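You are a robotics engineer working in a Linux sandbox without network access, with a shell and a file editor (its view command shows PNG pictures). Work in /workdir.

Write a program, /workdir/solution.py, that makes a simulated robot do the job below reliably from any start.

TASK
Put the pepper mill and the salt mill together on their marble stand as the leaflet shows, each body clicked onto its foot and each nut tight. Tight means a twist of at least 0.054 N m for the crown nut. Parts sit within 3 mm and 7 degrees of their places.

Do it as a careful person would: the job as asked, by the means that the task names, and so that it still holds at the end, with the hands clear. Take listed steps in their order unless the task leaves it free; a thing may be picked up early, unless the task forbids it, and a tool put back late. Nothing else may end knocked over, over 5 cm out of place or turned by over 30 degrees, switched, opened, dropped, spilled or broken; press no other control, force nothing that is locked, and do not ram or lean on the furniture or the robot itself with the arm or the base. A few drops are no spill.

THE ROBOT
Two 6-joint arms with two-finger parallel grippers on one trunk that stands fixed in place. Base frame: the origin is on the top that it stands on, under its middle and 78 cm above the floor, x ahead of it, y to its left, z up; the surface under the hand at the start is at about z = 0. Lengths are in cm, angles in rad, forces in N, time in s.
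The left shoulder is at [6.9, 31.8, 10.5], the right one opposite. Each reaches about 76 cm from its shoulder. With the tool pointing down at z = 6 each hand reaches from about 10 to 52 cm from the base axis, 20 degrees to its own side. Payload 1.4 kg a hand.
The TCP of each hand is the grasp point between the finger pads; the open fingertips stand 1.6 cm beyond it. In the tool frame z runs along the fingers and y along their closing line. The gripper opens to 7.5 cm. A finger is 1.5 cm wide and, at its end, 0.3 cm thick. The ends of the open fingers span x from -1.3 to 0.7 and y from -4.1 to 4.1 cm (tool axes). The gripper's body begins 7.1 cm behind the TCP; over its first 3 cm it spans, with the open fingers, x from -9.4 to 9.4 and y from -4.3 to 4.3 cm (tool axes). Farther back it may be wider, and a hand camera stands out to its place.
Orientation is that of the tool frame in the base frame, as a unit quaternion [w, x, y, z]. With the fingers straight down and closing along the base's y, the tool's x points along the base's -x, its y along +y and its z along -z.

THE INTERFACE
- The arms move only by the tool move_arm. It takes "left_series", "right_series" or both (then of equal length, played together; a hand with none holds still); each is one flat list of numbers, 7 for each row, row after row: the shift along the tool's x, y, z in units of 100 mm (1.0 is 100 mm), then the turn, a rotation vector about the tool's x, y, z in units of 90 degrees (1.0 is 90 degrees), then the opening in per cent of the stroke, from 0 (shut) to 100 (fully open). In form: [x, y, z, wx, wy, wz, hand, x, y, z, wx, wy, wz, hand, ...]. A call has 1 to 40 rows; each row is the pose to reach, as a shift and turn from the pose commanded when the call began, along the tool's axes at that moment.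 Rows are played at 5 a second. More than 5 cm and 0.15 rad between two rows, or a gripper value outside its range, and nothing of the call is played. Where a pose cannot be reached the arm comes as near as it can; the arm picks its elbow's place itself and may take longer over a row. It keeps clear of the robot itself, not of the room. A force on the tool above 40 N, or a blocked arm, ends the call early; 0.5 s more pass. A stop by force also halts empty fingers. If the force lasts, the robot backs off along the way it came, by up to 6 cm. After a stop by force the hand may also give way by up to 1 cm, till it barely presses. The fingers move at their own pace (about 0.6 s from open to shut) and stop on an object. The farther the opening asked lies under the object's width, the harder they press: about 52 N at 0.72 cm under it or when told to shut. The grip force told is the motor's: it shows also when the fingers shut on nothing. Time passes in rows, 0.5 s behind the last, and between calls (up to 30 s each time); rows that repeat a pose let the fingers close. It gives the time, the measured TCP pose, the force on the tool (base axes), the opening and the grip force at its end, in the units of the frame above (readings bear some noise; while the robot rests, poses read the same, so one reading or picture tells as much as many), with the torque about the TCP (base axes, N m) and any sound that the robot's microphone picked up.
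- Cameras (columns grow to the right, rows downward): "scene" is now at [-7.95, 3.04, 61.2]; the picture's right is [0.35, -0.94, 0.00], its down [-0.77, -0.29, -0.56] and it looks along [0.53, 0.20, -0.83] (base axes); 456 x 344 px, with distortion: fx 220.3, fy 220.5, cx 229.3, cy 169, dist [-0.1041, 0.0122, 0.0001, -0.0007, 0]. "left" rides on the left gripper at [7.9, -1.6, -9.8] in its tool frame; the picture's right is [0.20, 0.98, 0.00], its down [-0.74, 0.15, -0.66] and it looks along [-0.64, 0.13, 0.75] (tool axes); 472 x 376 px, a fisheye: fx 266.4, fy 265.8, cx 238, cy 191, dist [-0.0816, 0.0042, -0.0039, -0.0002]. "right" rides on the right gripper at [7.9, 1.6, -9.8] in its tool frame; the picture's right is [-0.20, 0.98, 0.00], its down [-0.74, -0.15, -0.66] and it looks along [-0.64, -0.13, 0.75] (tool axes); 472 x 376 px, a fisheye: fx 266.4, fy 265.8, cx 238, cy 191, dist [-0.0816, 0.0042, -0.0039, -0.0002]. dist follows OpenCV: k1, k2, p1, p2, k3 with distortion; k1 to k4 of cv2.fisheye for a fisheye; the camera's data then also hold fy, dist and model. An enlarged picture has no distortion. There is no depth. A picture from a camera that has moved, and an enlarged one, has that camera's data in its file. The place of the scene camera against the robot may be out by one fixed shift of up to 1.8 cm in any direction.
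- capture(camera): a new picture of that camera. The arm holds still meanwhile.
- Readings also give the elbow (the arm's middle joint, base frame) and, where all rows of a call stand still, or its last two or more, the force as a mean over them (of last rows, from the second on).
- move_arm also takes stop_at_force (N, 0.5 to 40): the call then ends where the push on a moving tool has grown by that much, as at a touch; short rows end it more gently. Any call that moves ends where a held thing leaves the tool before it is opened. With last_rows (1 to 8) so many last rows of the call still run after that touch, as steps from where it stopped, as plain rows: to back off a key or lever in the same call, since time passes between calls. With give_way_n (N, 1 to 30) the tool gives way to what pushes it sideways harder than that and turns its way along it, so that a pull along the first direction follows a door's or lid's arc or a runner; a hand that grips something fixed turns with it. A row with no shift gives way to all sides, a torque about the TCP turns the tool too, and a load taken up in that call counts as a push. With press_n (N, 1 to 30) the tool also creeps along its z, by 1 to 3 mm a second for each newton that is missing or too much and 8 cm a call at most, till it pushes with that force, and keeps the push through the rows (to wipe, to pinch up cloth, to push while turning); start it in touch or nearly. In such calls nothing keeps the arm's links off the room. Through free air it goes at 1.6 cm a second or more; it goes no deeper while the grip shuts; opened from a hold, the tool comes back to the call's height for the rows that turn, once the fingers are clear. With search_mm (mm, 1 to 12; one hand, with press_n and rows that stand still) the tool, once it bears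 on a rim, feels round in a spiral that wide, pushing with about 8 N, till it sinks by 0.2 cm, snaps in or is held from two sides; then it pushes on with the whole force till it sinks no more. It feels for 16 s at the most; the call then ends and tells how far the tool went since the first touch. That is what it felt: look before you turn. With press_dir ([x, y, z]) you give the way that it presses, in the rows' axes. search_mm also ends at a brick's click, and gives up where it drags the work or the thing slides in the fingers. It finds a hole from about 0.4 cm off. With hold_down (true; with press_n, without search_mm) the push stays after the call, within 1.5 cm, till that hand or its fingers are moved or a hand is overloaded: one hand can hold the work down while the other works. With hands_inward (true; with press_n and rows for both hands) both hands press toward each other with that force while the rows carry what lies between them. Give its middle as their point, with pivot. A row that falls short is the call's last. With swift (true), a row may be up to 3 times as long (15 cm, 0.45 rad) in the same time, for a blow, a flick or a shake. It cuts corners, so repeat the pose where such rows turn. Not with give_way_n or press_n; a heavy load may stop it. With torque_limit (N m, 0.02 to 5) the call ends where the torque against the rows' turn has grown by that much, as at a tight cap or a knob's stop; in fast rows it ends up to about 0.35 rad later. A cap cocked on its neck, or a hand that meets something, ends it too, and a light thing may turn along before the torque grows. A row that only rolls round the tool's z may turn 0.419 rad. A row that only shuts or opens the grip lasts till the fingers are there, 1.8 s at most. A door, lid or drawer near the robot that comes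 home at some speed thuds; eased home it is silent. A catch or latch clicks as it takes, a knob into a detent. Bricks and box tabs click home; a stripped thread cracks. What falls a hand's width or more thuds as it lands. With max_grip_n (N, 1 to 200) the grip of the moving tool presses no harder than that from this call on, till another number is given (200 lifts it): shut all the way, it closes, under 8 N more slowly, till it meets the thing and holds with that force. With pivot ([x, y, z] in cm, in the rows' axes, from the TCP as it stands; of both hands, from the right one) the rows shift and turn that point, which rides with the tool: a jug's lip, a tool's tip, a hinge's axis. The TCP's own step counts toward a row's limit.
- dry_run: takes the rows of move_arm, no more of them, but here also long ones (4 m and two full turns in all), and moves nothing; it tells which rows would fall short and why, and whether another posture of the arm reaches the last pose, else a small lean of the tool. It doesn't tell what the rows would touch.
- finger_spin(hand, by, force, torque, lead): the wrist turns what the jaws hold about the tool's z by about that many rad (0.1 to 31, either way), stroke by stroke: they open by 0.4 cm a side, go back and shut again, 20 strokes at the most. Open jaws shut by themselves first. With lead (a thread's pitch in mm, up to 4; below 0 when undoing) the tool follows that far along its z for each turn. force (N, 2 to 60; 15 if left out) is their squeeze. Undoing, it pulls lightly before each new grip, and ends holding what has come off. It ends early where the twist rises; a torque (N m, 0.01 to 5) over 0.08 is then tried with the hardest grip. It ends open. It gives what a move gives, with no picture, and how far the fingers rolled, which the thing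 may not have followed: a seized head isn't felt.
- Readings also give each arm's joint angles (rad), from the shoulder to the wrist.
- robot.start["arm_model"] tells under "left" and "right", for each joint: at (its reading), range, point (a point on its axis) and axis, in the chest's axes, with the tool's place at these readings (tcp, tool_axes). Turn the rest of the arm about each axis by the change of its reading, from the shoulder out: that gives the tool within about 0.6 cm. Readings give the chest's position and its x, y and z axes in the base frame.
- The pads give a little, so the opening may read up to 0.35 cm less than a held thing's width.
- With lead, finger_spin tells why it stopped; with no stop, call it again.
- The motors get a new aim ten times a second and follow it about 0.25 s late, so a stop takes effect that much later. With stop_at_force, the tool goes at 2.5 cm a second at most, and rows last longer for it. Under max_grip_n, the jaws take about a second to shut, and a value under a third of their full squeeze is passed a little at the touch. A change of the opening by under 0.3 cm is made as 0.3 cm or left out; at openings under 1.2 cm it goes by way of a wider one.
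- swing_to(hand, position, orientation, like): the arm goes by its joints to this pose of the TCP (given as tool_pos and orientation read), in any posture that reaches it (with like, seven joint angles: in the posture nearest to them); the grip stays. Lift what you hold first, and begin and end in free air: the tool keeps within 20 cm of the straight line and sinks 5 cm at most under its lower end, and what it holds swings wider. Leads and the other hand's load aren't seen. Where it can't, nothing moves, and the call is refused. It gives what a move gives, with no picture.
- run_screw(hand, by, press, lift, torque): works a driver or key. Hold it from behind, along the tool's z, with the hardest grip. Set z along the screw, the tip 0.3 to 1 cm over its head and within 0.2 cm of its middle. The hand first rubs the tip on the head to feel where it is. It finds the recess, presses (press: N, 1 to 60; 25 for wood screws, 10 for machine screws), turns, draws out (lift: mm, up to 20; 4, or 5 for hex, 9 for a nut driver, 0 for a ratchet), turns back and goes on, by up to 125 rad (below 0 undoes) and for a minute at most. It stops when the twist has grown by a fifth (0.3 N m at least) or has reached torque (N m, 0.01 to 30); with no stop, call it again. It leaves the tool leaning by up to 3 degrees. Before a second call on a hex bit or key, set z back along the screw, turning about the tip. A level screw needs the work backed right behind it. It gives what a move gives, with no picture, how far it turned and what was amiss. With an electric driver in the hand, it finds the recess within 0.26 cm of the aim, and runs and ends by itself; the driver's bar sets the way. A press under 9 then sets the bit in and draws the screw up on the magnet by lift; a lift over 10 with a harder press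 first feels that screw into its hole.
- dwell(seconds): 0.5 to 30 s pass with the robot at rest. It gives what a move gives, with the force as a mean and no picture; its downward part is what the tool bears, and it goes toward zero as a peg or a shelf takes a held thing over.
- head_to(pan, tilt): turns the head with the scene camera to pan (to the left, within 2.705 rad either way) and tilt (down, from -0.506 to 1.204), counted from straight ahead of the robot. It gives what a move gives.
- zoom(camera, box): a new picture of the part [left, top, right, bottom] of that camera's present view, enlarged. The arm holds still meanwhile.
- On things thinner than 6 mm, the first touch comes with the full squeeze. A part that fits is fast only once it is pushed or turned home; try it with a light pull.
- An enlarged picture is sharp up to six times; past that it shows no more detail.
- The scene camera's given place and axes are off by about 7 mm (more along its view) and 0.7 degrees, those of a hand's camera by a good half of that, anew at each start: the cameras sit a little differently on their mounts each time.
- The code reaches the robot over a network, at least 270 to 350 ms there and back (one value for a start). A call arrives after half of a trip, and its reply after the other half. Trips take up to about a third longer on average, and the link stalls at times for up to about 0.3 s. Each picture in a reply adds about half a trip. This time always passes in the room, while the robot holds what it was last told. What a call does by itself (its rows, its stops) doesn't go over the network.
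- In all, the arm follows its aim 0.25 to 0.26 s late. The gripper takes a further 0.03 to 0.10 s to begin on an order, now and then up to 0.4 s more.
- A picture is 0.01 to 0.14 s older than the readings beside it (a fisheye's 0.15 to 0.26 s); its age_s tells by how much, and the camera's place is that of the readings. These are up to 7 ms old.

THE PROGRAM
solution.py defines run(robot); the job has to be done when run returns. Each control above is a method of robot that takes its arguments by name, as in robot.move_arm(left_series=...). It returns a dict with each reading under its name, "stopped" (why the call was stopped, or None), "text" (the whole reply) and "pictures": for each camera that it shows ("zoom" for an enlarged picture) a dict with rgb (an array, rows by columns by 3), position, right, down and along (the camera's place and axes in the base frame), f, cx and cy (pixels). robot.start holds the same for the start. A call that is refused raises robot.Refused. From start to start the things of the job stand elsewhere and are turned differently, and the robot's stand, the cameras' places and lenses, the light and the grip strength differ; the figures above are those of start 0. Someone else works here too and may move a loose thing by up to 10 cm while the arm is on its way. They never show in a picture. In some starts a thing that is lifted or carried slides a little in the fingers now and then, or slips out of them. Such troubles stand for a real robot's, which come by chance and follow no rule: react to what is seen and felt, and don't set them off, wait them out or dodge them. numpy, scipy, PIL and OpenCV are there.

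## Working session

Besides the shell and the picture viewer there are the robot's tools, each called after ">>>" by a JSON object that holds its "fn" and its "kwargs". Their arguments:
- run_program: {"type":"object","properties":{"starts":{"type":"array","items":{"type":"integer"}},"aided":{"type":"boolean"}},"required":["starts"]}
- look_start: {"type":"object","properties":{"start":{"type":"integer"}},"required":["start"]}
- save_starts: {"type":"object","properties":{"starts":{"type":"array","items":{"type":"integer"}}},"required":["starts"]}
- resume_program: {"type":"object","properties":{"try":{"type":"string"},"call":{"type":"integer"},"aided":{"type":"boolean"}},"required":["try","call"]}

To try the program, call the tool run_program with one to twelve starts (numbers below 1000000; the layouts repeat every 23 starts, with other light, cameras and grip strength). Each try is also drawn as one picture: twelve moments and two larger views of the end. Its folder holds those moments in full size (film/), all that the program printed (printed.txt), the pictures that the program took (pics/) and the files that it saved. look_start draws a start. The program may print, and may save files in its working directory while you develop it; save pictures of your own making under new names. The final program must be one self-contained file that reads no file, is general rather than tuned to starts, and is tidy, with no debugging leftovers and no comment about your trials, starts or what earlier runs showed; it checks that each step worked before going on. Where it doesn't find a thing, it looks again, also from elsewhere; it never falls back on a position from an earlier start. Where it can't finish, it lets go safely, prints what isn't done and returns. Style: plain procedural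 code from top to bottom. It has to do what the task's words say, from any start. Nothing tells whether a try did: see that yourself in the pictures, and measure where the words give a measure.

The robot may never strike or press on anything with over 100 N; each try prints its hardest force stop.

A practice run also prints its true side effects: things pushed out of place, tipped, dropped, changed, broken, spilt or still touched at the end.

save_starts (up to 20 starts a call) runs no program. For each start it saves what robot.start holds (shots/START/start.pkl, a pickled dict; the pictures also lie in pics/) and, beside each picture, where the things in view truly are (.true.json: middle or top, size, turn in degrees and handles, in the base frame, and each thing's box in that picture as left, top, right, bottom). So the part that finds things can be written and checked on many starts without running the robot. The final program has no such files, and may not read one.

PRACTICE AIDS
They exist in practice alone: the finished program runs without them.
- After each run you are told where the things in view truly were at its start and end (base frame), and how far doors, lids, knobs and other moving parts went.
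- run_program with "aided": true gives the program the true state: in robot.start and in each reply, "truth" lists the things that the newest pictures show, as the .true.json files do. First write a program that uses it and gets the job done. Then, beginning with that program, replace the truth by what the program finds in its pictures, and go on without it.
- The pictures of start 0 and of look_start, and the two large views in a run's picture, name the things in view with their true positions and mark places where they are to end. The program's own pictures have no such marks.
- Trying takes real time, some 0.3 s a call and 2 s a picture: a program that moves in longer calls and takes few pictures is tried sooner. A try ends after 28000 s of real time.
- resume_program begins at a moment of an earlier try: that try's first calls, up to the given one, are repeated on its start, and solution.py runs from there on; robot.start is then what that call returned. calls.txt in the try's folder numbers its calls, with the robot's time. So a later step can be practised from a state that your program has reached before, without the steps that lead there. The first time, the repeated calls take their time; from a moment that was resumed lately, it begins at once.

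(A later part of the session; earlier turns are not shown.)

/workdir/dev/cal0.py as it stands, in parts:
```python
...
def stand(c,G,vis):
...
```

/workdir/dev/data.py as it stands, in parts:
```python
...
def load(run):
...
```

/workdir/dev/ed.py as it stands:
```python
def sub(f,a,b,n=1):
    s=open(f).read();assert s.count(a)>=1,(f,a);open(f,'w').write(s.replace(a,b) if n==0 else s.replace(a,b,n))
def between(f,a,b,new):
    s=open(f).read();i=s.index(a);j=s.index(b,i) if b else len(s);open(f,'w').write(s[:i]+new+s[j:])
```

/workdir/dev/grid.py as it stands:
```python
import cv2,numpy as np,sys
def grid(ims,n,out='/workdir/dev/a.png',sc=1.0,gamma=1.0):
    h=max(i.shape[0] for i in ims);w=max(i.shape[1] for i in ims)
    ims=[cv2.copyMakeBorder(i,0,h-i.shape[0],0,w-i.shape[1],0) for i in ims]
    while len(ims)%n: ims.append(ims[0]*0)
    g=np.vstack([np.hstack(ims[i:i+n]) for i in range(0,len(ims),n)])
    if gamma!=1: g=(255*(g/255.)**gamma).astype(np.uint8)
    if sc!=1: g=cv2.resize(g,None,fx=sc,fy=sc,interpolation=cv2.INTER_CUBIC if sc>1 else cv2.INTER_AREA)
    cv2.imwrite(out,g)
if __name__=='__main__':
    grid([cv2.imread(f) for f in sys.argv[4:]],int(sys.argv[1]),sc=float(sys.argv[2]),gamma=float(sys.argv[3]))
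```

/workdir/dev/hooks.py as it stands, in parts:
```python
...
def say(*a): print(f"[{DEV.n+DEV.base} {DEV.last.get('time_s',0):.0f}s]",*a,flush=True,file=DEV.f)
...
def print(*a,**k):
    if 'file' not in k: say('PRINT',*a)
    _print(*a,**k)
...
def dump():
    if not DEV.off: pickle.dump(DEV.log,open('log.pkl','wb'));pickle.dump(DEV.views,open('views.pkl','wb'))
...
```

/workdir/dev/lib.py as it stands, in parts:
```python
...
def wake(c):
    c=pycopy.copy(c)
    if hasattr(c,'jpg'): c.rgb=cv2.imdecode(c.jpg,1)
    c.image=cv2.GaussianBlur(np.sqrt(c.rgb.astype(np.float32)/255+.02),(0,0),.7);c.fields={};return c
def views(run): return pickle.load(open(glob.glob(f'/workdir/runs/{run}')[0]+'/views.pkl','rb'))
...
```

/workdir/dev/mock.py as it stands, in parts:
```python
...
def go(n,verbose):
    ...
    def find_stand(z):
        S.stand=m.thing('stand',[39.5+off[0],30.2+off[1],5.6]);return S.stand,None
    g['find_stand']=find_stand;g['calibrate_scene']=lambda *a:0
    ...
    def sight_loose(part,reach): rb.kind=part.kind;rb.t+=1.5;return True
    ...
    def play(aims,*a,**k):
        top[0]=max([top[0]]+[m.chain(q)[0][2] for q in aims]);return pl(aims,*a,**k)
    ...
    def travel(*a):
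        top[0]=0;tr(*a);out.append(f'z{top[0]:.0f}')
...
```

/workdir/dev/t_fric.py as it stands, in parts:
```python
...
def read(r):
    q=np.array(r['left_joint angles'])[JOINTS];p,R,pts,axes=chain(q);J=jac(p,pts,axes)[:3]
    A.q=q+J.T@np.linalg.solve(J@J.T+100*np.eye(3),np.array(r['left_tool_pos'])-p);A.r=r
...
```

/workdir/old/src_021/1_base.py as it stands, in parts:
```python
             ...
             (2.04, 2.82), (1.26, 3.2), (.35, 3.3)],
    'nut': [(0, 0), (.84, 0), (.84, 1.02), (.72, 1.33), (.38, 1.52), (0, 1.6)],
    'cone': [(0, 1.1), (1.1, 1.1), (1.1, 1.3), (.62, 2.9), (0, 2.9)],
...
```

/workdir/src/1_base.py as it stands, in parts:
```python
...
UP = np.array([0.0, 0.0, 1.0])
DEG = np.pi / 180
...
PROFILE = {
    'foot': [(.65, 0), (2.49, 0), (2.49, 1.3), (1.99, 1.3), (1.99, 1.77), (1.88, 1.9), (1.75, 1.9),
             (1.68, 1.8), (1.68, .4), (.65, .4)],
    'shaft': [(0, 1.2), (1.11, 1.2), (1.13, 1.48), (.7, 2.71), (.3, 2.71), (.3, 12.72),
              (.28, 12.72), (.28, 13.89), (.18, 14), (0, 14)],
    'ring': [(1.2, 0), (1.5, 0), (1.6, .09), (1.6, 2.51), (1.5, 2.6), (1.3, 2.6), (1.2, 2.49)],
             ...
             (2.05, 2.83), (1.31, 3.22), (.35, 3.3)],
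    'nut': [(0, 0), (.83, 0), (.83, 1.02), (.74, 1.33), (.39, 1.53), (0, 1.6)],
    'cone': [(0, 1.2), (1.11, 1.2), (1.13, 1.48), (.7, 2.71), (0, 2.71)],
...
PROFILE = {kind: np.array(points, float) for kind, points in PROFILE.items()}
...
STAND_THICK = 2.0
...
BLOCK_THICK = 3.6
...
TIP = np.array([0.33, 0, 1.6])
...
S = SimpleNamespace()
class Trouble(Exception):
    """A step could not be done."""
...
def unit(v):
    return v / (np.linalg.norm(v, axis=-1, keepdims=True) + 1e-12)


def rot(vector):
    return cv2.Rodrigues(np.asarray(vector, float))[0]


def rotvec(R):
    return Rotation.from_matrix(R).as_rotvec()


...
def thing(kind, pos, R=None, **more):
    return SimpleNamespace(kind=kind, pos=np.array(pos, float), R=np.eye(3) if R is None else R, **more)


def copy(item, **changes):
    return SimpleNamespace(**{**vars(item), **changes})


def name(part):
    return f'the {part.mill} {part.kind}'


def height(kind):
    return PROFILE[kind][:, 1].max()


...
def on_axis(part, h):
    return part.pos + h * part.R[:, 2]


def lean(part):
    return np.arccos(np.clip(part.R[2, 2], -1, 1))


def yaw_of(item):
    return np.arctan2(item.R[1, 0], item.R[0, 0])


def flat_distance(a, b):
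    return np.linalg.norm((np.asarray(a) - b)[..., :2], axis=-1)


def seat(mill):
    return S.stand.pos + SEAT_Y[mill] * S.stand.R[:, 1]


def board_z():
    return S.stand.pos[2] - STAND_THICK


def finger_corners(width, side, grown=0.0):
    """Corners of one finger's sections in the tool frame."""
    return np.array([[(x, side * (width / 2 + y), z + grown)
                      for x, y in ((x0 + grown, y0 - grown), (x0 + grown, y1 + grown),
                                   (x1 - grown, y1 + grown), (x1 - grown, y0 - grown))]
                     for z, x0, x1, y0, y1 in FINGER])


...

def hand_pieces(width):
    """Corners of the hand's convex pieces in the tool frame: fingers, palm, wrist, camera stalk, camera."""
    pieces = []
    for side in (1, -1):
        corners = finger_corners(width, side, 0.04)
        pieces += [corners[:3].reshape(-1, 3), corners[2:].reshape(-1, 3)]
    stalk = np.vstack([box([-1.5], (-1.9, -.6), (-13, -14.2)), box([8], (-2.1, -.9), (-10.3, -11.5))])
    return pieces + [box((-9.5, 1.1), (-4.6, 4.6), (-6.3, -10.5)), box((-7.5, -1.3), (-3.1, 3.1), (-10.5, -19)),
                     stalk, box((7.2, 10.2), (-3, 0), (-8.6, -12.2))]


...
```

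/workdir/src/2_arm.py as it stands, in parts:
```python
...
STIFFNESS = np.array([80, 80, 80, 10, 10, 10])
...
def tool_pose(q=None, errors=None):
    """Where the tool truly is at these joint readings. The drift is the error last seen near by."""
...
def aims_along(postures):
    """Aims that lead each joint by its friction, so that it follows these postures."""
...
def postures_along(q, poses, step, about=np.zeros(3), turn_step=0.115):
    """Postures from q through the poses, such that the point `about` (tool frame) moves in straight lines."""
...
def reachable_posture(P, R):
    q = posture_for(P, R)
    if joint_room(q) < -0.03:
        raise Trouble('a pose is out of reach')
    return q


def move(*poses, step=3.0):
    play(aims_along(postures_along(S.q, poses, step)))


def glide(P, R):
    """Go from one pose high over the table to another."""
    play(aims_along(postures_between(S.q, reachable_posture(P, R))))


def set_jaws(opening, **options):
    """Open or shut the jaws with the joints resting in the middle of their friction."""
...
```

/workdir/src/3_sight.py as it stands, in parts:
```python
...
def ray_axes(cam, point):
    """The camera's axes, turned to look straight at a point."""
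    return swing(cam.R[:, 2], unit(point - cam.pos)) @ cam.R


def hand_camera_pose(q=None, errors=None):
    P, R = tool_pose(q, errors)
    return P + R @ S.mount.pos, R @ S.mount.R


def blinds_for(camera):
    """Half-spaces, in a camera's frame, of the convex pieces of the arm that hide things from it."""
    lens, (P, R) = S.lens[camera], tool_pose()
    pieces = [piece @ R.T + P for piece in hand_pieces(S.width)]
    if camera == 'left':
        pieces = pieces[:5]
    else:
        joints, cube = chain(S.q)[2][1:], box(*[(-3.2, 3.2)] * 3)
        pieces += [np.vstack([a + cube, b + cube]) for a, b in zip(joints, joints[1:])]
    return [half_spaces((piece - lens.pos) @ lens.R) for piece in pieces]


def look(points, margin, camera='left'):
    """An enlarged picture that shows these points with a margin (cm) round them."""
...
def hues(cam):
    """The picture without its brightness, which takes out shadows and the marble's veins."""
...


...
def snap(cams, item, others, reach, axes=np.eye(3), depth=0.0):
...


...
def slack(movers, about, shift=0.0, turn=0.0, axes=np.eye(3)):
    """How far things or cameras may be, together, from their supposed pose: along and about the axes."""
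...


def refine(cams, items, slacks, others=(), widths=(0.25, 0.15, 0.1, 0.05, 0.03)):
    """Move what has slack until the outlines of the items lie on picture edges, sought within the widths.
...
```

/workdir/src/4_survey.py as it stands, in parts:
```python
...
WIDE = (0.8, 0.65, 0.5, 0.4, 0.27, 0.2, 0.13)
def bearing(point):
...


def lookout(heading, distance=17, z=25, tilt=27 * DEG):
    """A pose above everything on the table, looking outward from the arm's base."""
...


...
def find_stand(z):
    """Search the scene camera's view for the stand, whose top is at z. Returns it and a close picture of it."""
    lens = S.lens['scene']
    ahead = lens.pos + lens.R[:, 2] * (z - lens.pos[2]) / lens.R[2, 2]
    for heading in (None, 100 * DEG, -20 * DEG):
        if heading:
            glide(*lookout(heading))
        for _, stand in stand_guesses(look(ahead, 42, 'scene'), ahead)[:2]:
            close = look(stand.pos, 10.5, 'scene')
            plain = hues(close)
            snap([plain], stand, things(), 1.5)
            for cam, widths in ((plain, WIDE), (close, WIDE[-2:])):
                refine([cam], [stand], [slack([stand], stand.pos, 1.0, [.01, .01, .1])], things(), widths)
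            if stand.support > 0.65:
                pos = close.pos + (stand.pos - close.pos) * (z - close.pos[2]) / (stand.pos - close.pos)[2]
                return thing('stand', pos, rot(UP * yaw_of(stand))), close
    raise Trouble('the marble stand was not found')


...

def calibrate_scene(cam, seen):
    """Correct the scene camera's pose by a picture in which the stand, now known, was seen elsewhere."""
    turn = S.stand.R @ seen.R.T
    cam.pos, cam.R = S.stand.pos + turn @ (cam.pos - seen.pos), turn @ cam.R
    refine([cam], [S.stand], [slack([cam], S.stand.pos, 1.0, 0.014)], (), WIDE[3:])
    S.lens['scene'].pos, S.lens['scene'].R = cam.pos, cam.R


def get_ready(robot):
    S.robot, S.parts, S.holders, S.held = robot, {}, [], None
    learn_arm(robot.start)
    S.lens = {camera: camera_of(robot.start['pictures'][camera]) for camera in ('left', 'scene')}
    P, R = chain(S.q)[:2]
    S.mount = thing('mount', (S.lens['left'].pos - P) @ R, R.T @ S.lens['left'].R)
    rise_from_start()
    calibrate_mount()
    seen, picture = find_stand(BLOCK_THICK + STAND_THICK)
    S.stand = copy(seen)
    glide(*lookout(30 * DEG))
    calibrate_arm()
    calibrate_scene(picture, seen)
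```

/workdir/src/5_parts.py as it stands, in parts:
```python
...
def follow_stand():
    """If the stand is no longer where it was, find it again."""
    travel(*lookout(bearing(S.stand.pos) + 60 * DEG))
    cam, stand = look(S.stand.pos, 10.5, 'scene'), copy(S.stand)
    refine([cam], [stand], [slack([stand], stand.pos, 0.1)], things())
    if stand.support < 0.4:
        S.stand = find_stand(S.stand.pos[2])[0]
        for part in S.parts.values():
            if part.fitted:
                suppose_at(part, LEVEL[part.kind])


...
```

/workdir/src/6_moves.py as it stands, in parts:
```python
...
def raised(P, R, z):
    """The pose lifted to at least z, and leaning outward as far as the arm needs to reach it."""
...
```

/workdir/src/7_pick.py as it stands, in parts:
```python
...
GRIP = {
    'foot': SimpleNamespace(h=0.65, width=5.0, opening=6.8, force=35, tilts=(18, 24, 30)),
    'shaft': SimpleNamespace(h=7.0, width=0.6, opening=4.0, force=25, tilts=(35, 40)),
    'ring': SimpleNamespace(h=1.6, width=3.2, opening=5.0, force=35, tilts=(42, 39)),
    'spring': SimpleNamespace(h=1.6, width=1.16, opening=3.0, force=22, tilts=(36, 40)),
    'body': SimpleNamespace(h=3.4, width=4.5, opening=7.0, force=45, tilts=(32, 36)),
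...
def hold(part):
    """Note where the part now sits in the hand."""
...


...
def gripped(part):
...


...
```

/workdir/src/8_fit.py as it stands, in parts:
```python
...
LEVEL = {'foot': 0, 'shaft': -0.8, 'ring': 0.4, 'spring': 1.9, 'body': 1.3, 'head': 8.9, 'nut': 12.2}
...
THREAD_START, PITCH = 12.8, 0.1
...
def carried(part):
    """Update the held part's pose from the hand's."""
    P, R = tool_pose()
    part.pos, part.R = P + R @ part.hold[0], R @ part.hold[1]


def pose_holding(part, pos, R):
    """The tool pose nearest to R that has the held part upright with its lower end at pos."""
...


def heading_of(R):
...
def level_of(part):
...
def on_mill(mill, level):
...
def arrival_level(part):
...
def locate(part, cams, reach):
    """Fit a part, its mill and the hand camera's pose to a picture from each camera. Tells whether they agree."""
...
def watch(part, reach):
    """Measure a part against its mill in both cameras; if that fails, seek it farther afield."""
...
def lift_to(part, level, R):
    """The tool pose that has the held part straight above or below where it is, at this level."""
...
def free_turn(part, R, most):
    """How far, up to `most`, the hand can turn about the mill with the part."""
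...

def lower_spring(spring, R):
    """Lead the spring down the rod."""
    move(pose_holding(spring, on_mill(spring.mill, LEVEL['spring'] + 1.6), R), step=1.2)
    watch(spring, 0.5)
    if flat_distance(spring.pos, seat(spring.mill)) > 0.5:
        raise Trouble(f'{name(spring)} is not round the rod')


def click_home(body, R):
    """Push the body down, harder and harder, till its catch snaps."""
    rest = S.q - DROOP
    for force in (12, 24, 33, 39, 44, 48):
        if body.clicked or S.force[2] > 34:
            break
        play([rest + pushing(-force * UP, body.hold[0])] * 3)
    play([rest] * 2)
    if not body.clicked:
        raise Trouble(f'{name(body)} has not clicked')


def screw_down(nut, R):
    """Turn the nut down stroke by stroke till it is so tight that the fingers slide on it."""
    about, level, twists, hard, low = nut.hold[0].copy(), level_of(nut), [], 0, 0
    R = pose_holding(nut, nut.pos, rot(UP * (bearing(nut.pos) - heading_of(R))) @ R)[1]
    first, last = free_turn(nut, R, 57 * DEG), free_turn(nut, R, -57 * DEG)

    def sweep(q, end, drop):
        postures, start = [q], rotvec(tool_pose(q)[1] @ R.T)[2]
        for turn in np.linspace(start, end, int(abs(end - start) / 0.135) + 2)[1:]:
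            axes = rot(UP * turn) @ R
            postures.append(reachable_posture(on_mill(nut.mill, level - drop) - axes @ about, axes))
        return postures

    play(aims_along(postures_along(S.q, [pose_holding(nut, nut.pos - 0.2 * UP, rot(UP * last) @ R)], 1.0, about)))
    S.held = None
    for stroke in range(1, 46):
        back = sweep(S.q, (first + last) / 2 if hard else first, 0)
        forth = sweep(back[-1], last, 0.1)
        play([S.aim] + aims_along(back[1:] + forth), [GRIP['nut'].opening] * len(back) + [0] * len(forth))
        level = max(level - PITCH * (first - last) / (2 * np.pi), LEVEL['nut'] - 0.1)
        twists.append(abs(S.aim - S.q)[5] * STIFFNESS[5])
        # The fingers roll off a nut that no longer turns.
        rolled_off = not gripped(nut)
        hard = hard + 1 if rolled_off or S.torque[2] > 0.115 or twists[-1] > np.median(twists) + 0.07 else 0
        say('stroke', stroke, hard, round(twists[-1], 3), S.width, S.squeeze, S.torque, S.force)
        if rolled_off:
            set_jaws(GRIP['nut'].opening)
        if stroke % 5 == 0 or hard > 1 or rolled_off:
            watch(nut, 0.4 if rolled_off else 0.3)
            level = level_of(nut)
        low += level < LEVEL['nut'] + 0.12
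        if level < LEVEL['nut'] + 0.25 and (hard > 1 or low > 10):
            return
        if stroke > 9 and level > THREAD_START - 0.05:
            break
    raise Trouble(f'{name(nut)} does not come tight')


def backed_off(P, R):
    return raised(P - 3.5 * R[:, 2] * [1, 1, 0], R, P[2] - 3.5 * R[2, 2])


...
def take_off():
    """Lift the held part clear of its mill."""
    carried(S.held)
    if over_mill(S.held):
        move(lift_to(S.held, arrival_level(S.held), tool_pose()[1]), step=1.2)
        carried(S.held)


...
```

```bash
cd /workdir; python3 - <<'E'
exec(open('dev/ed.py').read())
between('src/4_survey.py','def calibrate_scene','def get_ready','''def calibrate_scene():
    """Correct the scene camera's pose by the stand, which is now known."""
    for turn, least in ((60, 0.86), (75, 0.75), (45, 0.65)):
        glide(*lookout(bearing(S.stand.pos) + turn * DEG, 32))
        cam, seen = look(S.stand.pos, 13, 'scene'), copy(S.stand)
        plain = hues(cam)
        snap([plain], seen, (), 4.0, ray_axes(cam, seen.pos), 2.5)
        refine([plain], [seen], [slack([seen], seen.pos, 1.5, [0, 0, .06])], (), WIDE)
        refine([cam], [seen], [slack([seen], seen.pos, 1.0, 0.014)], (), WIDE[3:])
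        if seen.support > least:
            turn = S.stand.R @ seen.R.T
            S.lens['scene'].pos, S.lens['scene'].R = S.stand.pos + turn @ (cam.pos - seen.pos), turn @ cam.R
            return
    raise Trouble('the scene camera does not see the stand clearly')


''')
sub('src/4_survey.py','''    seen, picture = find_stand(BLOCK_THICK + STAND_THICK)
    S.stand = copy(seen)
''','''    S.stand = find_stand(BLOCK_THICK + STAND_THICK)
''')
sub('src/4_survey.py','calibrate_scene(picture, seen)','calibrate_scene()')
sub('src/4_survey.py','''whose top is at z. Returns it and a close picture of it."""''','''whose top is at z."""''')
sub('src/4_survey.py',"return thing('stand', pos, rot(UP * yaw_of(stand))), close","return thing('stand', pos, rot(UP * yaw_of(stand)))")
sub('src/5_parts.py',"find_stand(S.stand.pos[2])[0]","find_stand(S.stand.pos[2])")
sub('src/5_parts.py',"travel(*lookout(bearing(S.stand.pos) + 60 * DEG))","travel(*lookout(bearing(S.stand.pos) + 60 * DEG, 32))")
sub('dev/mock.py',"return S.stand,None","return S.stand")
sub('src/1_base.py',"def hand_pieces(width):","def hand_pieces(width, grown=0.04):")
sub('src/1_base.py',"corners = finger_corners(width, side, 0.04)","corners = finger_corners(width, side, grown)")
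sub('src/3_sight.py',"for piece in hand_pieces(S.width)]","for piece in hand_pieces(S.width, 0.04 if camera == 'left' else GROWN)]")
sub('src/3_sight.py',"def blinds_for","GROWN = 0.04\ndef blinds_for")
E
cd dev; cat > ev_watch.py <<'E'
"""ev_watch.py BATCH old|new|cal [kinds] : errors of watch against the truth; SET='code' patches lib"""
import lib,os,collections,time
from lib import *
from multiprocessing import Pool
exec(os.environ.get('SET',''),vars(lib))
mode=sys.argv[2];kinds=sys.argv[3].split(',') if len(sys.argv)>3 else list(GRIP)
def one(d):
    run=os.path.basename(d);out=[];count=collections.Counter();V=views(run);lens=None
    if mode=='cal':
        vars(S).update(pickle.load(open(sorted(glob.glob(d+'/ck_*'))[0],'rb')));S.parts={};S.holders=[]
        raw=[v for v in V if v.fn=='look' and v.args[-1]=='scene' and v.n<40][-1].cams[0]
        lib.glide=lambda *a:0;lib.look=lambda *a:wake(raw);calibrate_scene();lens=S.lens['scene']
    for v in V:
        if v.fn!='watch' or v.key[1] not in kinds: continue
        count[v.key]+=1
        if count[v.key]>int(os.environ.get('MAXN',14)): continue
        vars(S).update(pickle.loads(v.post if mode=='old' else v.pre));p=S.parts[v.key]
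        ts=np.r_[np.round((S.stand.pos[:2]-[39.5,30.2])/5)*5+[39.5,30.2],5.6]
        if lens: S.lens['scene']=lens
        if mode!='old':
            if p is S.held: carried(p)
            cams=[wake(c) for c in v.cams];cams[0].pos,cams[0].R=hand_camera_pose();cams[1].pos,cams[1].R=S.lens['scene'].pos.copy(),S.lens['scene'].R.copy()
            cams[1].blinds=blinds_for('scene')
            ok=locate(p,cams,v.reach)
        c=(on_axis(p,height(p.kind)/2)-S.stand.pos)@S.stand.R+ts
        tt=[t for t in v.truth if p.kind in t['name'] and 'size' in t and 'holder' not in t['name']]
        if not tt: continue
        t=min(tt,key=lambda t:np.linalg.norm(c-t['centre']))
        out.append((p.kind,run[9:],v.n,c-t['centre'],lean(p)/DEG,t['tilt'],p.support,p.score,p is S.held,level_of(p)))
    return out
runs=[d for b in sys.argv[1].split(',') for d in sorted(glob.glob(f'/workdir/runs/{b}*')) if not d.endswith(('022_start15','022_start12')) and os.path.exists(d+'/views.pkl')]
t0=time.time()
with Pool(2) as P: R=sum(P.map(one,runs,1),[])
for k in kinds:
    r=[x for x in R if x[0]==k]
    if not r: continue
    bad=[x for x in r if np.linalg.norm(x[3])>.3 or abs(x[4]-x[5])>4.5];good=[x for x in r if not any(x is b for b in bad)]
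    E=np.array([x[3] for x in good])
    print(k,len(r),'bad',len(bad),'mean',E.mean(0),'std',E.std(0),'support',np.percentile([x[6] for x in good],[0,5,25,50]),'score',np.percentile([x[7] for x in good],[0,5,25,50]))
    for x in bad[:int(os.environ.get('SHOW',12))]: print('    ',x[1],x[2],x[3],'lean',round(x[4]),x[5],'s',round(x[6],2),round(x[7],2),'held' if x[8] else '',round(x[9],1))
print(round(time.time()-t0))
E
export OMP_NUM_THREADS=1 MAXN=4 SHOW=10; python3 ev_watch.py 024 new spring; SET='GROWN=0.25' python3 ev_watch.py 024 new spring;  python3 ev_watch.py 024 cal spring; SET='GROWN=0.2' python3 ev_watch.py 024 cal spring
```

```text
spring 80 bad 12 mean [-0.01  0.03  0.02] std [0.07 0.05 0.07] support [0.57 0.6  0.71 0.81] score [0.18 0.19 0.23 0.27]
     44 244 [-0.45  0.23  0.15] lean 3 3 s 0.73 0.23 held 12.6
     44 247 [-0.3   0.15  0.23] lean 1 0 s 0.77 0.19 held 3.3
     46 213 [ 0.41 -0.14 -0.35] lean 1 0 s 0.72 0.22 held 14.6
     46 217 [ 0.67 -0.22 -0.1 ] lean 3 9 s 0.7 0.23 held 13.9
     46 221 [ 0.61 -0.24 -0.02] lean 2 11 s 0.7 0.24 held 14.0
     46 224 [ 0.54 -0.29 -0.11] lean 4 10 s 0.7 0.27 held 12.8
     46 259 [ 0.36 -0.21 -0.1 ] lean 1 1 s 0.8 0.28 held 14.7
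     46 264 [ 0.4  -0.21 -0.02] lean 1 8 s 0.56 0.17 held 13.9
     46 269 [ 0.51 -0.12 -0.13] lean 3 6 s 0.65 0.21 held 12.3
     46 272 [ 0.66 -0.26  0.  ] lean 5 6 s 0.6 0.11 held 5.7
76
spring 80 bad 15 mean [-0.01  0.02  0.03] std [0.07 0.05 0.07] support [0.48 0.57 0.67 0.75] score [0.16 0.18 0.22 0.24]
     44 223 [-0.16  0.07  0.11] lean 9 1 s 0.92 0.28 held 3.6
     44 244 [-0.41  0.2   0.06] lean 3 3 s 0.73 0.21 held 12.5
     44 247 [-0.27  0.13  0.32] lean 1 0 s 0.76 0.17 held 3.4
     46 213 [ 0.42 -0.12 -0.39] lean 1 0 s 0.66 0.22 held 14.5
     46 217 [ 0.75 -0.07 -0.14] lean 1 9 s 0.5 0.27 held 13.9
     46 221 [ 0.67 -0.29  0.01] lean 1 11 s 0.5 0.28 held 14.0
     46 224 [ 0.55 -0.3  -0.3 ] lean 3 10 s 0.61 0.3 held 12.6
     46 259 [ 0.34 -0.2  -0.1 ] lean 1 1 s 0.87 0.25 held 14.7
     46 264 [ 0.42 -0.18 -0.07] lean 1 8 s 0.91 0.19 held 13.8
     46 269 [ 0.6  -0.16 -0.24] lean 3 6 s 0.88 0.22 held 12.2
73
spring 80 bad 10 mean [-0.01  0.02  0.02] std [0.08 0.05 0.07] support [0.58 0.65 0.72 0.8 ] score [0.17 0.19 0.22 0.26]
     44 244 [-0.46  0.23  0.15] lean 3 3 s 0.75 0.22 held 12.6
     44 247 [-0.29  0.15  0.23] lean 1 0 s 0.76 0.19 held 3.3
     46 217 [ 0.41  0.04 -0.03] lean 1 9 s 0.72 0.32 held 14.0
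     46 221 [0.16 0.15 0.08] lean 17 11 s 0.9 0.31 held 14.1
     46 224 [ 0.25 -0.15 -0.04] lean 3 10 s 0.65 0.3 held 12.9
     46 264 [ 0.47 -0.11 -0.01] lean 1 8 s 0.77 0.21 held 13.9
     46 269 [ 0.49 -0.09 -0.2 ] lean 3 6 s 0.81 0.24 held 12.2
     46 272 [ 0.72 -0.24 -0.56] lean 5 6 s 0.58 0.1 held 5.1
     49 249 [-0.08 -0.02 -0.32] lean 4 4 s 0.75 0.27 held 12.0
     54 246 [-0.19 -0.1   0.24] lean 1 1 s 0.76 0.21 held 3.3
78
spring 80 bad 10 mean [-0.    0.02  0.02] std [0.09 0.05 0.07] support [0.51 0.58 0.71 0.78] score [0.17 0.19 0.22 0.24]
     44 244 [-0.23  0.23  0.14] lean 24 3 s 0.82 0.18 held 12.7
     44 247 [-0.27  0.13  0.21] lean 1 0 s 0.8 0.19 held 3.3
     46 217 [ 0.42  0.04 -0.03] lean 1 9 s 0.75 0.31 held 14.0
     46 221 [0.48 0.03 0.12] lean 1 11 s 0.9 0.33 held 14.1
     46 224 [ 0.25 -0.18 -0.06] lean 4 10 s 0.74 0.27 held 12.8
     46 264 [ 0.62 -0.07 -0.08] lean 1 8 s 0.48 0.19 held 13.8
     46 269 [ 0.53 -0.1  -0.17] lean 4 6 s 0.78 0.22 held 12.2
     46 272 [ 0.66 -0.23  0.02] lean 5 6 s 0.56 0.07 held 5.7
     49 249 [-0.08 -0.03 -0.35] lean 4 4 s 0.78 0.27 held 12.0
     54 246 [-0.17 -0.12  0.23] lean 1 1 s 0.78 0.2 held 3.3
75
```

```bash
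cd /workdir; python3 - <<'E'
exec(open('dev/ed.py').read())
sub('src/1_base.py',"def hand_pieces(width, grown=0.04):","def hand_pieces(width):")
sub('src/1_base.py',"corners = finger_corners(width, side, grown)","corners = finger_corners(width, side, 0.04)")
sub('src/3_sight.py',"for piece in hand_pieces(S.width, 0.04 if camera == 'left' else GROWN)]","for piece in hand_pieces(S.width)]")
sub('src/3_sight.py',"GROWN = 0.04\ndef blinds_for","def blinds_for")
E
cd dev; export OMP_NUM_THREADS=1 MAXN=2 SHOW=6; python3 ev_watch.py 024 new head,nut; SET="PROFILE['nut'][1:3,0]=.85" python3 ev_watch.py 024 cal head,nut
cat > nr.py <<'E'
import lib,os
from lib import *
for r in (.83,.85,.87):
    PROFILE['nut'][1:3,0]=r;o=[]
    for d in sorted(glob.glob('/workdir/runs/024_start*')):
        if not os.path.exists(d+'/views.pkl'): continue
        for v in views(os.path.basename(d)):
            if v.fn!='sight_loose' or v.key[1]!='nut': continue
            vars(S).update(pickle.loads(v.pre));p=S.parts[v.key];lib.look=lambda *a:wake(v.cams[0]);sight_loose(p,v.reach);o.append((p.pos[2]-board_z(),p.support))
    print(r,np.mean(o,0),np.std(o,0))
print([t for t in v.truth if 'nut' in t['name']][:1])
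E
python3 nr.py
```

```text
head 36 bad 0 mean [-0.04  0.05  0.04] std [0.06 0.04 0.05] support [0.82 0.86 0.88 0.9 ] score [0.44 0.48 0.53 0.56]
nut 36 bad 0 mean [0.01 0.05 0.02] std [0.05 0.04 0.04] support [0.67 0.83 0.89 0.92] score [0.3  0.36 0.47 0.51]
39
head 36 bad 0 mean [-0.03  0.05  0.04] std [0.06 0.06 0.06] support [0.82 0.86 0.88 0.9 ] score [0.43 0.46 0.52 0.56]
nut 36 bad 0 mean [ 0.05  0.03 -0.  ] std [0.07 0.06 0.06] support [0.72 0.75 0.84 0.88] score [0.31 0.36 0.44 0.5 ]
53
0.83 [0.38 0.91] [0.08 0.06]
0.85 [0.3  0.93] [0.07 0.05]
0.87 [0.21 0.89] [0.09 0.07]
[{'name': 'crown nut', 'centre': [39.5, 25.0, 18.6], 'size': [1.7, 1.7, 1.6], 'yaw': -131.0, 'tilt': 0, 'foot_top_z': [17.8, 19.4]}]
```

```bash
cd /workdir; python3 - <<'E'
exec(open('dev/ed.py').read())
sub('src/1_base.py',"(.83, 0), (.83, 1.02)","(.84, 0), (.84, 1.02)")
f='src/8_fit.py'
between(f,'def lower_spring','def click_home','''def lower_spring(spring, R):
    """Lead the spring down the rod. Being round it, the spring cannot be far from the mill's axis."""
    aside = (spring.pos - seat(spring.mill)) * [1, 1, 0]
    S.drift = S.drift - unit(aside) * max(0, np.linalg.norm(aside) - 0.3)
    move(pose_holding(spring, on_mill(spring.mill, LEVEL['spring'] + 1.6), R), step=1.2)
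    watch(spring, 0.5)
    if flat_distance(spring.pos, seat(spring.mill)) > 0.5:
        raise Trouble(f'{name(spring)} is not round the rod')


''')
between(f,'def screw_down','def backed_off','''def screw_down(nut, R):
    """Turn the nut down stroke by stroke till it is so tight that the fingers slide on it."""
    grip, level, twists, hard, low = GRIP['nut'], level_of(nut), [], 0, 0
    R = pose_holding(nut, nut.pos, rot(UP * (bearing(nut.pos) - heading_of(R))) @ R)[1]
    first, last = free_turn(nut, R, 57 * DEG), free_turn(nut, R, -57 * DEG)

    def sweep(q, end, drop):
        postures, start = [q], rotvec(tool_pose(q)[1] @ R.T)[2]
        for turn in np.linspace(start, end, int(abs(end - start) / 0.135) + 2)[1:]:
            axes = rot(UP * turn) @ R
            postures.append(reachable_posture(on_mill(nut.mill, level + grip.h - drop) - axes @ TIP, axes))
        return postures

    pose = pose_holding(nut, nut.pos - 0.2 * UP, rot(UP * last) @ R)
    play(aims_along(postures_along(S.q, [pose], 1.0, nut.hold[0])))
    S.held = None
    for stroke in range(1, 49):
        seated = hard > 0 and level < LEVEL['nut'] + 0.25
        back = sweep(S.q, (first + last) / 2 if seated else first, 0)
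        forth = sweep(back[-1], last, 0.1)
        play([S.aim] + aims_along(back[1:] + forth), [grip.opening] * len(back) + [0] * len(forth),
             max_grip_n=grip.force + 9 * seated)
        level = max(level - PITCH * (first - last) / (2 * np.pi), LEVEL['nut'] - 0.1)
        twists.append(abs(S.aim - S.q)[5] * STIFFNESS[5])
        rolled_off = not gripped(nut)
        if rolled_off:
            hard = max(hard, 1)
            set_jaws(grip.opening)
        elif S.torque[2] > 0.115 or twists[-1] > np.median(twists) + 0.07:
            hard += 1
        else:
            hard = max(hard - 1, 0)
        say('stroke', stroke, hard, round(twists[-1], 3), S.width, S.squeeze, S.torque, S.force)
        if stroke % 5 == 0 or hard > 2 or rolled_off:
            watch(nut, 0.4 if rolled_off else 0.3)
            level = level_of(nut)
        low += level < LEVEL['nut'] + 0.12
        if level < LEVEL['nut'] + 0.25 and (hard > 2 or low > 12):
            return
        if stroke > 9 and level > THREAD_START - 0.05:
            break
    raise Trouble(f'{name(nut)} does not come tight')


''')
sub(f,'''        move(lift_to(S.held, arrival_level(S.held), tool_pose()[1]), step=1.2)
''','''        P, R = tool_pose()
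        move(raised(P, R, P[2] + arrival_level(S.held) - level_of(S.held)), step=1.2)
''')
E
cat dev/t_drop.py; cat dev/dr0.py; cat dev/dr1.py
```

```text
def run(robot):
    tap=Tap(robot)
    try:
        get_ready(tap);survey(0)
        rng=np.random.default_rng(int(robot.start['pictures']['scene']['rgb'].sum())%100000)
        kinds=list(rng.permutation(['foot','ring','spring','head','nut']))+[rng.choice(['shaft','body'])]
        _play=play
        for kind in kinds:
            part=S.parts.get((rng.choice(MILLS),kind))
            if not part: continue
            try:
                pick(part);R=plan_fitting(part)
                level=arrival_level(part) if kind in('foot','shaft') else 14.9
                def dropper(aims,openings=None,**k):
                    globals()['play']=_play
                    i=int(rng.uniform(.12,.8)*len(aims));w=S.width+.35
                    S.held=None;aims=aims[:i+4]
                    say('DROP',name(part),'row',i,'at',tool_pose(aims[i])[0]-[*S.stand.pos[:2],board_z()],'from',part.home[0][:2]-S.stand.pos[:2])
                    return _play(aims,[0]*i+[w]*(len(aims)-i))
                globals()['play']=dropper
                travel(*pose_holding(part,on_mill(part.mill,level),R))
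            except Trouble as t:
                say('trouble',t);globals()['play']=_play
                draw_back(False);continue
            del S.parts[part.mill,kind]
            draw_back(False)
            cams=[];truth={}
            for turn in np.arange(-48,61,18):
                glide(*lookout(bearing(S.stand.pos)+turn*DEG,16,22.5,21*DEG))
                eye,axes=hand_camera_pose()
                cams.append(look(eye+axes@[0,-4,30],15))
                for t in DEV.truth:
                    if 'size' in t: truth[t['name'],tuple(t['centre'])]=t
            cams.append(look(S.stand.pos+[-5,7,-2],33,'scene'))
            for t in DEV.truth:
                if 'size' in t: truth[t['name'],tuple(t['centre'])]=t
            DEV.views.append(SimpleNamespace(n=DEV.n,fn='drop',key=(part.mill,kind),post=state(),truth=list(truth.values()),cams=[slim(c) for c in cams]))
            say('LANDED',kind,[(t['name'],t['centre'],t['tilt']) for t in truth.values() if (kind in t['name'] or t['tilt']>20) and 'holder' not in t['name']])
        draw_back(False)
    except Exception: say(traceback.format_exc());raise
    finally: say('real',round(time.time()-DEV.t0),'cpu',round(time.process_time()));dump()
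from lib import *
run,kind=sys.argv[1:3]
v=[v for v in views('023_start'+run) if v.fn=='drop' and v.key[1]==kind][0]
vars(S).update(pickle.loads(v.post))
montage([draw(wake(c),[],[],str(i),400) for i,c in enumerate(v.cams)],4)
from lib import *
ims=[];D=pickle.load(open('drops.pkl','rb'))
for a in sys.argv[2:]:
    run,kind,nm=a.split(':')
    v=D[run,kind]
    vars(S).update(pickle.loads(v.post))
    ts=v.ts
    t=max([t for t in v.truth if nm in t['name'] and 'holder' not in t['name']],key=lambda t:t['tilt'])
    X=S.stand.pos+S.stand.R@(t['centre']-ts)
    cs=[wake(c) for c in v.cams[:7]];cs=sorted([c for c in cs if in_frame(c,project(c,X),30)],key=lambda c:np.linalg.norm(c.pos-X))[:2]
    ims+=[draw(c,[],[],f'{a} {t["tilt"]}',266,(X,float(sys.argv[1]))) for c in cs]
montage(ims,6)
```

```bash
cd /workdir/dev; cat > dl.py <<'E'
from lib import *
D=pickle.load(open('drops.pkl','rb'))
print(np.array(S.arm.limits) if hasattr(S,'arm') else '')
for (run,kind),v in D.items():
    vars(S).update(pickle.loads(v.post))
    known=[(on_axis(p,height(p.kind)/2)-S.stand.pos)@S.stand.R+v.ts for p in S.parts.values() if p.kind==kind]
    ts=[t for t in v.truth if kind in t['name'] and 'holder' not in t['name'] and t['centre'][1]>-10 and all(np.linalg.norm(k-t['centre'])>.8 for k in known)]
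    v.t=ts[0] if ts else None
    if not ts or ts[0]['tilt']>4 or ts[0]['foot_top_z'][0]>3.8: print(run,v.key,[(t['name'],(np.array(t['centre'])-v.ts).round(1),t['tilt'],t['yaw'],t['foot_top_z']) for t in ts])
print(S.arm.limits)
pickle.dump(D,open('drops.pkl','wb'))
E
OMP_NUM_THREADS=1 python3 dl.py; grep -h -B3 -A3 "left the tool" ../runs/022_start*/trace.txt | grep -v stroke | cut -c1-170 | head -30
```

```text
16 ('salt', np.str_('spring')) [('mill spring', array([-6.7, 18.5, -1.4]), 90, -44.0, [3.4, 5.0])]
16 ('salt', np.str_('ring')) [('white burr ring', array([-6.4, -3.5, -0.4]), 90, -90.0, [3.1, 7.4]), ('mill spring', array([-6.7, 18.5, -1.4]), 90, -44.0, [3.4, 5.0]), ('mill spring', array([-11. ,  23.5,  -0.6]), 0, -90.0, [3.6, 6.4])]
16 ('salt', np.str_('shaft')) [('white cone shaft', array([-6.9, -5. , -0.1]), 103, -80.0, [2.3, 8.6])]
19 ('salt', np.str_('foot')) [('salt mill foot', array([-3.8, -7.8,  1.1]), 7, -111.0, [5.4, 8.1])]
19 ('salt', np.str_('head')) [('salt mill head', array([ -4.7, 142. , -81.9]), 180, -43.0, [-78.0, -74.7])]
20 ('pepper', np.str_('spring')) [('mill spring', array([-8.9, 20.7, -1.4]), 90, -81.0, [3.4, 5.0])]
23 ('salt', np.str_('head')) [('salt mill head', array([ 1.6, 13. , -0.1]), 12, -136.0, [3.2, 7.8])]
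23 ('pepper', np.str_('spring')) [('mill spring', array([-4.5, 13.3, -1.4]), 90, -77.0, [3.4, 5.0])]
23 ('salt', np.str_('shaft')) [('white cone shaft', array([ 6.4, -8.2, -1.4]), 96, 118.0, [2.1, 6.3])]
25 ('salt', np.str_('spring')) [('mill spring', array([-7.6, 18.5, -1.4]), 90, 97.0, [3.4, 5.1])]
25 ('salt', np.str_('shaft')) [('white cone shaft', array([-11.1,  -6.3,  -1.3]), 94, -163.0, [2.4, 6.2])]
26 ('salt', np.str_('shaft')) [('white cone shaft', array([-11.9, -10.5,  -1.3]), 94, -101.0, [2.3, 6.4])]
27 ('pepper', np.str_('nut')) [('crown nut', array([ 0.4, 15.5, -1.1]), 90, 176.0, [3.4, 5.5])]
27 ('pepper', np.str_('body')) [('pepper mill body', array([-0.8, 17.1,  0.5]), 91, -16.0, [2.8, 9.3])]
28 ('salt', np.str_('body')) [('salt mill body', array([ -0.6, -14.8,   0.5]), 91, 3.0, [2.8, 9.3])]
30 ('pepper', np.str_('nut')) [('crown nut', array([-8.8, 15. , -1.1]), 90, 23.0, [3.5, 5.4])]
30 ('pepper', np.str_('shaft')) [('silver cone shaft', array([ 5.2, 16.3, -0.5]), 90, -31.0, [3.8, 6.5])]
31 ('salt', np.str_('nut')) [('crown nut', array([-13. ,   9.8,  -1.1]), 90, -58.0, [3.5, 5.4])]
31 ('salt', np.str_('foot')) [('salt mill foot', array([-6.4, -9.8,  0. ]), 29, -102.0, [3.0, 8.1])]
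31 ('salt', np.str_('shaft')) [('white cone shaft', array([ 0. , -9.8,  0. ]), 81, 80.0, [3.0, 8.2])]
32 ('pepper', np.str_('foot')) [('pepper mill foot', array([0.2, 4.6, 1.2]), 5, -122.0, [5.6, 7.9])]
32 ('salt', np.str_('nut')) [('crown nut', array([-7. , -4.5, -1.1]), 90, 165.0, [3.4, 5.5])]
32 ('pepper', np.str_('body')) [('pepper mill body', array([11.3, 22.1, -1. ]), 127, -97.0, [0.1, 9.1])]
34 ('salt', np.str_('head')) [('salt mill head', array([-1.1, 11. ,  0.2]), 50, -54.0, [2.2, 9.5])]
34 ('pepper', np.str_('ring')) [('silver burr ring', array([ 3.3, 17.5, -0.7]), 180, 116.0, [3.6, 6.2]), ('mill spring', array([-11. ,  23.5,  -0.6]), 0, -90.0, [3.6, 6.4]), ('mill spring', array([-4.7, 12.6, -0.6]), 0, -111.0, [3.6, 6.4])]
34 ('pepper', np.str_('shaft')) [('silver cone shaft', array([-4.2,  4.2,  0.5]), 96, -82.0, [3.9, 8.4])]
[[-2.58  3.02]
 [-1.54  2.06]
 [ 0.03  3.05]
 [-1.54  1.54]
 [ 0.03  3.11]
 [-2.06  2.06]]
[444 1071s] STOPPED move_arm stopped in row 34 (left hand): the held thing left the tool; the commanded pose is now the measured one
[444 1071s]    TEXT stopped in row 34 (left hand): the held thing left the tool; the commanded pose is now the measured one
[445 1072s] PRINT the arm was stopped: stopped in row 34 (left hand): the held thing left the tool; the commanded pose is now the measured one; trying again
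[462 1094s] survey 14 pnut[-16.3  23.5] snut[  9.6 -17. ]
[464 1106s] sight nut d [ 0.16 -0.44  0.22] z 0.22 s 0.86 off [ 0.43 -0.24 -2.03] | E[ 0.08 -0.42  0.22] y-90 t0 L-2.0
[466 1108s] sight nut d [-0.05  0.05  0.1 ] z 0.32 s 0.85 off [-0.01  0.19  0.26] | E[ 0.03 -0.37  0.32] y-90 t0 L-2.0
--
[503 1283s] watch nut d [-0.11 -0.06 -0.13] L 12.32 off [-0.25  0.08] lean [0.5 0.2] tip [0. 0.] s 0.85 0.49 [1.0, 0.0] | E[-0.14 -0.11  0.12] y-147 t1 L12.2
[504 1290s] trim [ 0.05 -0.29] -> [-0.01 -0.04] 1
[505 1292s] PRINT the pepper nut does not come to its place; trying again
[507 1297s] STOPPED move_arm stopped in row 7 (left hand): the held thing left the tool; the commanded pose is now the measured one
[507 1297s]    TEXT heard: thud
[507 1297s]    TEXT stopped in row 7 (left hand): the held thing left the tool; the commanded pose is now the measured one
[508 1298s] PRINT the arm was stopped: stopped in row 7 (left hand): the held thing left the tool; the commanded pose is now the measured one; trying again
[525 1321s] survey 14 pnut[-16.   17.9] snut[  9.3 -12.2]
[527 1335s] sight nut d [ 0.04 -0.01  0.09] z 0.09 s 0.65 off [ 0.29  0.19 -2.18] | E[ 0.19 -0.14  0.09] y-90 t0 L-2.0
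[529 1338s] sight nut d [-0.19  0.01  0.24] z 0.33 s 0.89 off [0.08 0.13 0.34] | E[ 0.01 -0.13  0.33] y-90 t0 L-2.0
--
[473 1171s] watch nut d [ 0.02 -0.01 -0.16] L 12.3 off [-0.15  0.14] lean [ 1.5 -0.9] tip [0. 0.] s 0.9 0.51 [0.9, 0.0] | E[-0.02  0.03  0.1 ] y-141 t1 L12.2
[474 1182s] STOPPED move_arm stopped in row 32 (left hand): the held thing left the tool; the commanded pose is now the measured one
[474 1182s]    TEXT stopped in row 32 (left hand): the held thing left the tool; the commanded pose is now the measured one
[475 1184s] PRINT the arm was stopped: stopped in row 32 (left hand): the held thing left the tool; the commanded pose is now the measured one; trying again
[492 1207s] survey 14 pnut[-16.1  17.4] snut[  9.6 -16.4]
[494 1221s] sight nut d [-0.5   0.12  0.29] z 0.29 s 0.78 off [-0.34  0.25 -1.87] | E[-0.09 -0.19  0.29] y-90 t0 L-2.0
[496 1224s] sight nut d [-0.2   0.25  0.19] z 0.48 s 0.91 off [0.08 0.29 0.41] | E[-0.29  0.07  0.48] y-90 t0 L-2.0
--
[155 350s] trim [ 0.13 -0.07] -> [-0.07 -0.04] 1
[157 354s] == picked the pepper ring 3.08 heading 125
[157 354s] fit heading -28
[158 358s] STOPPED move_arm stopped in row 11 (left hand): the held thing left the tool; the commanded pose is now the measured one
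```

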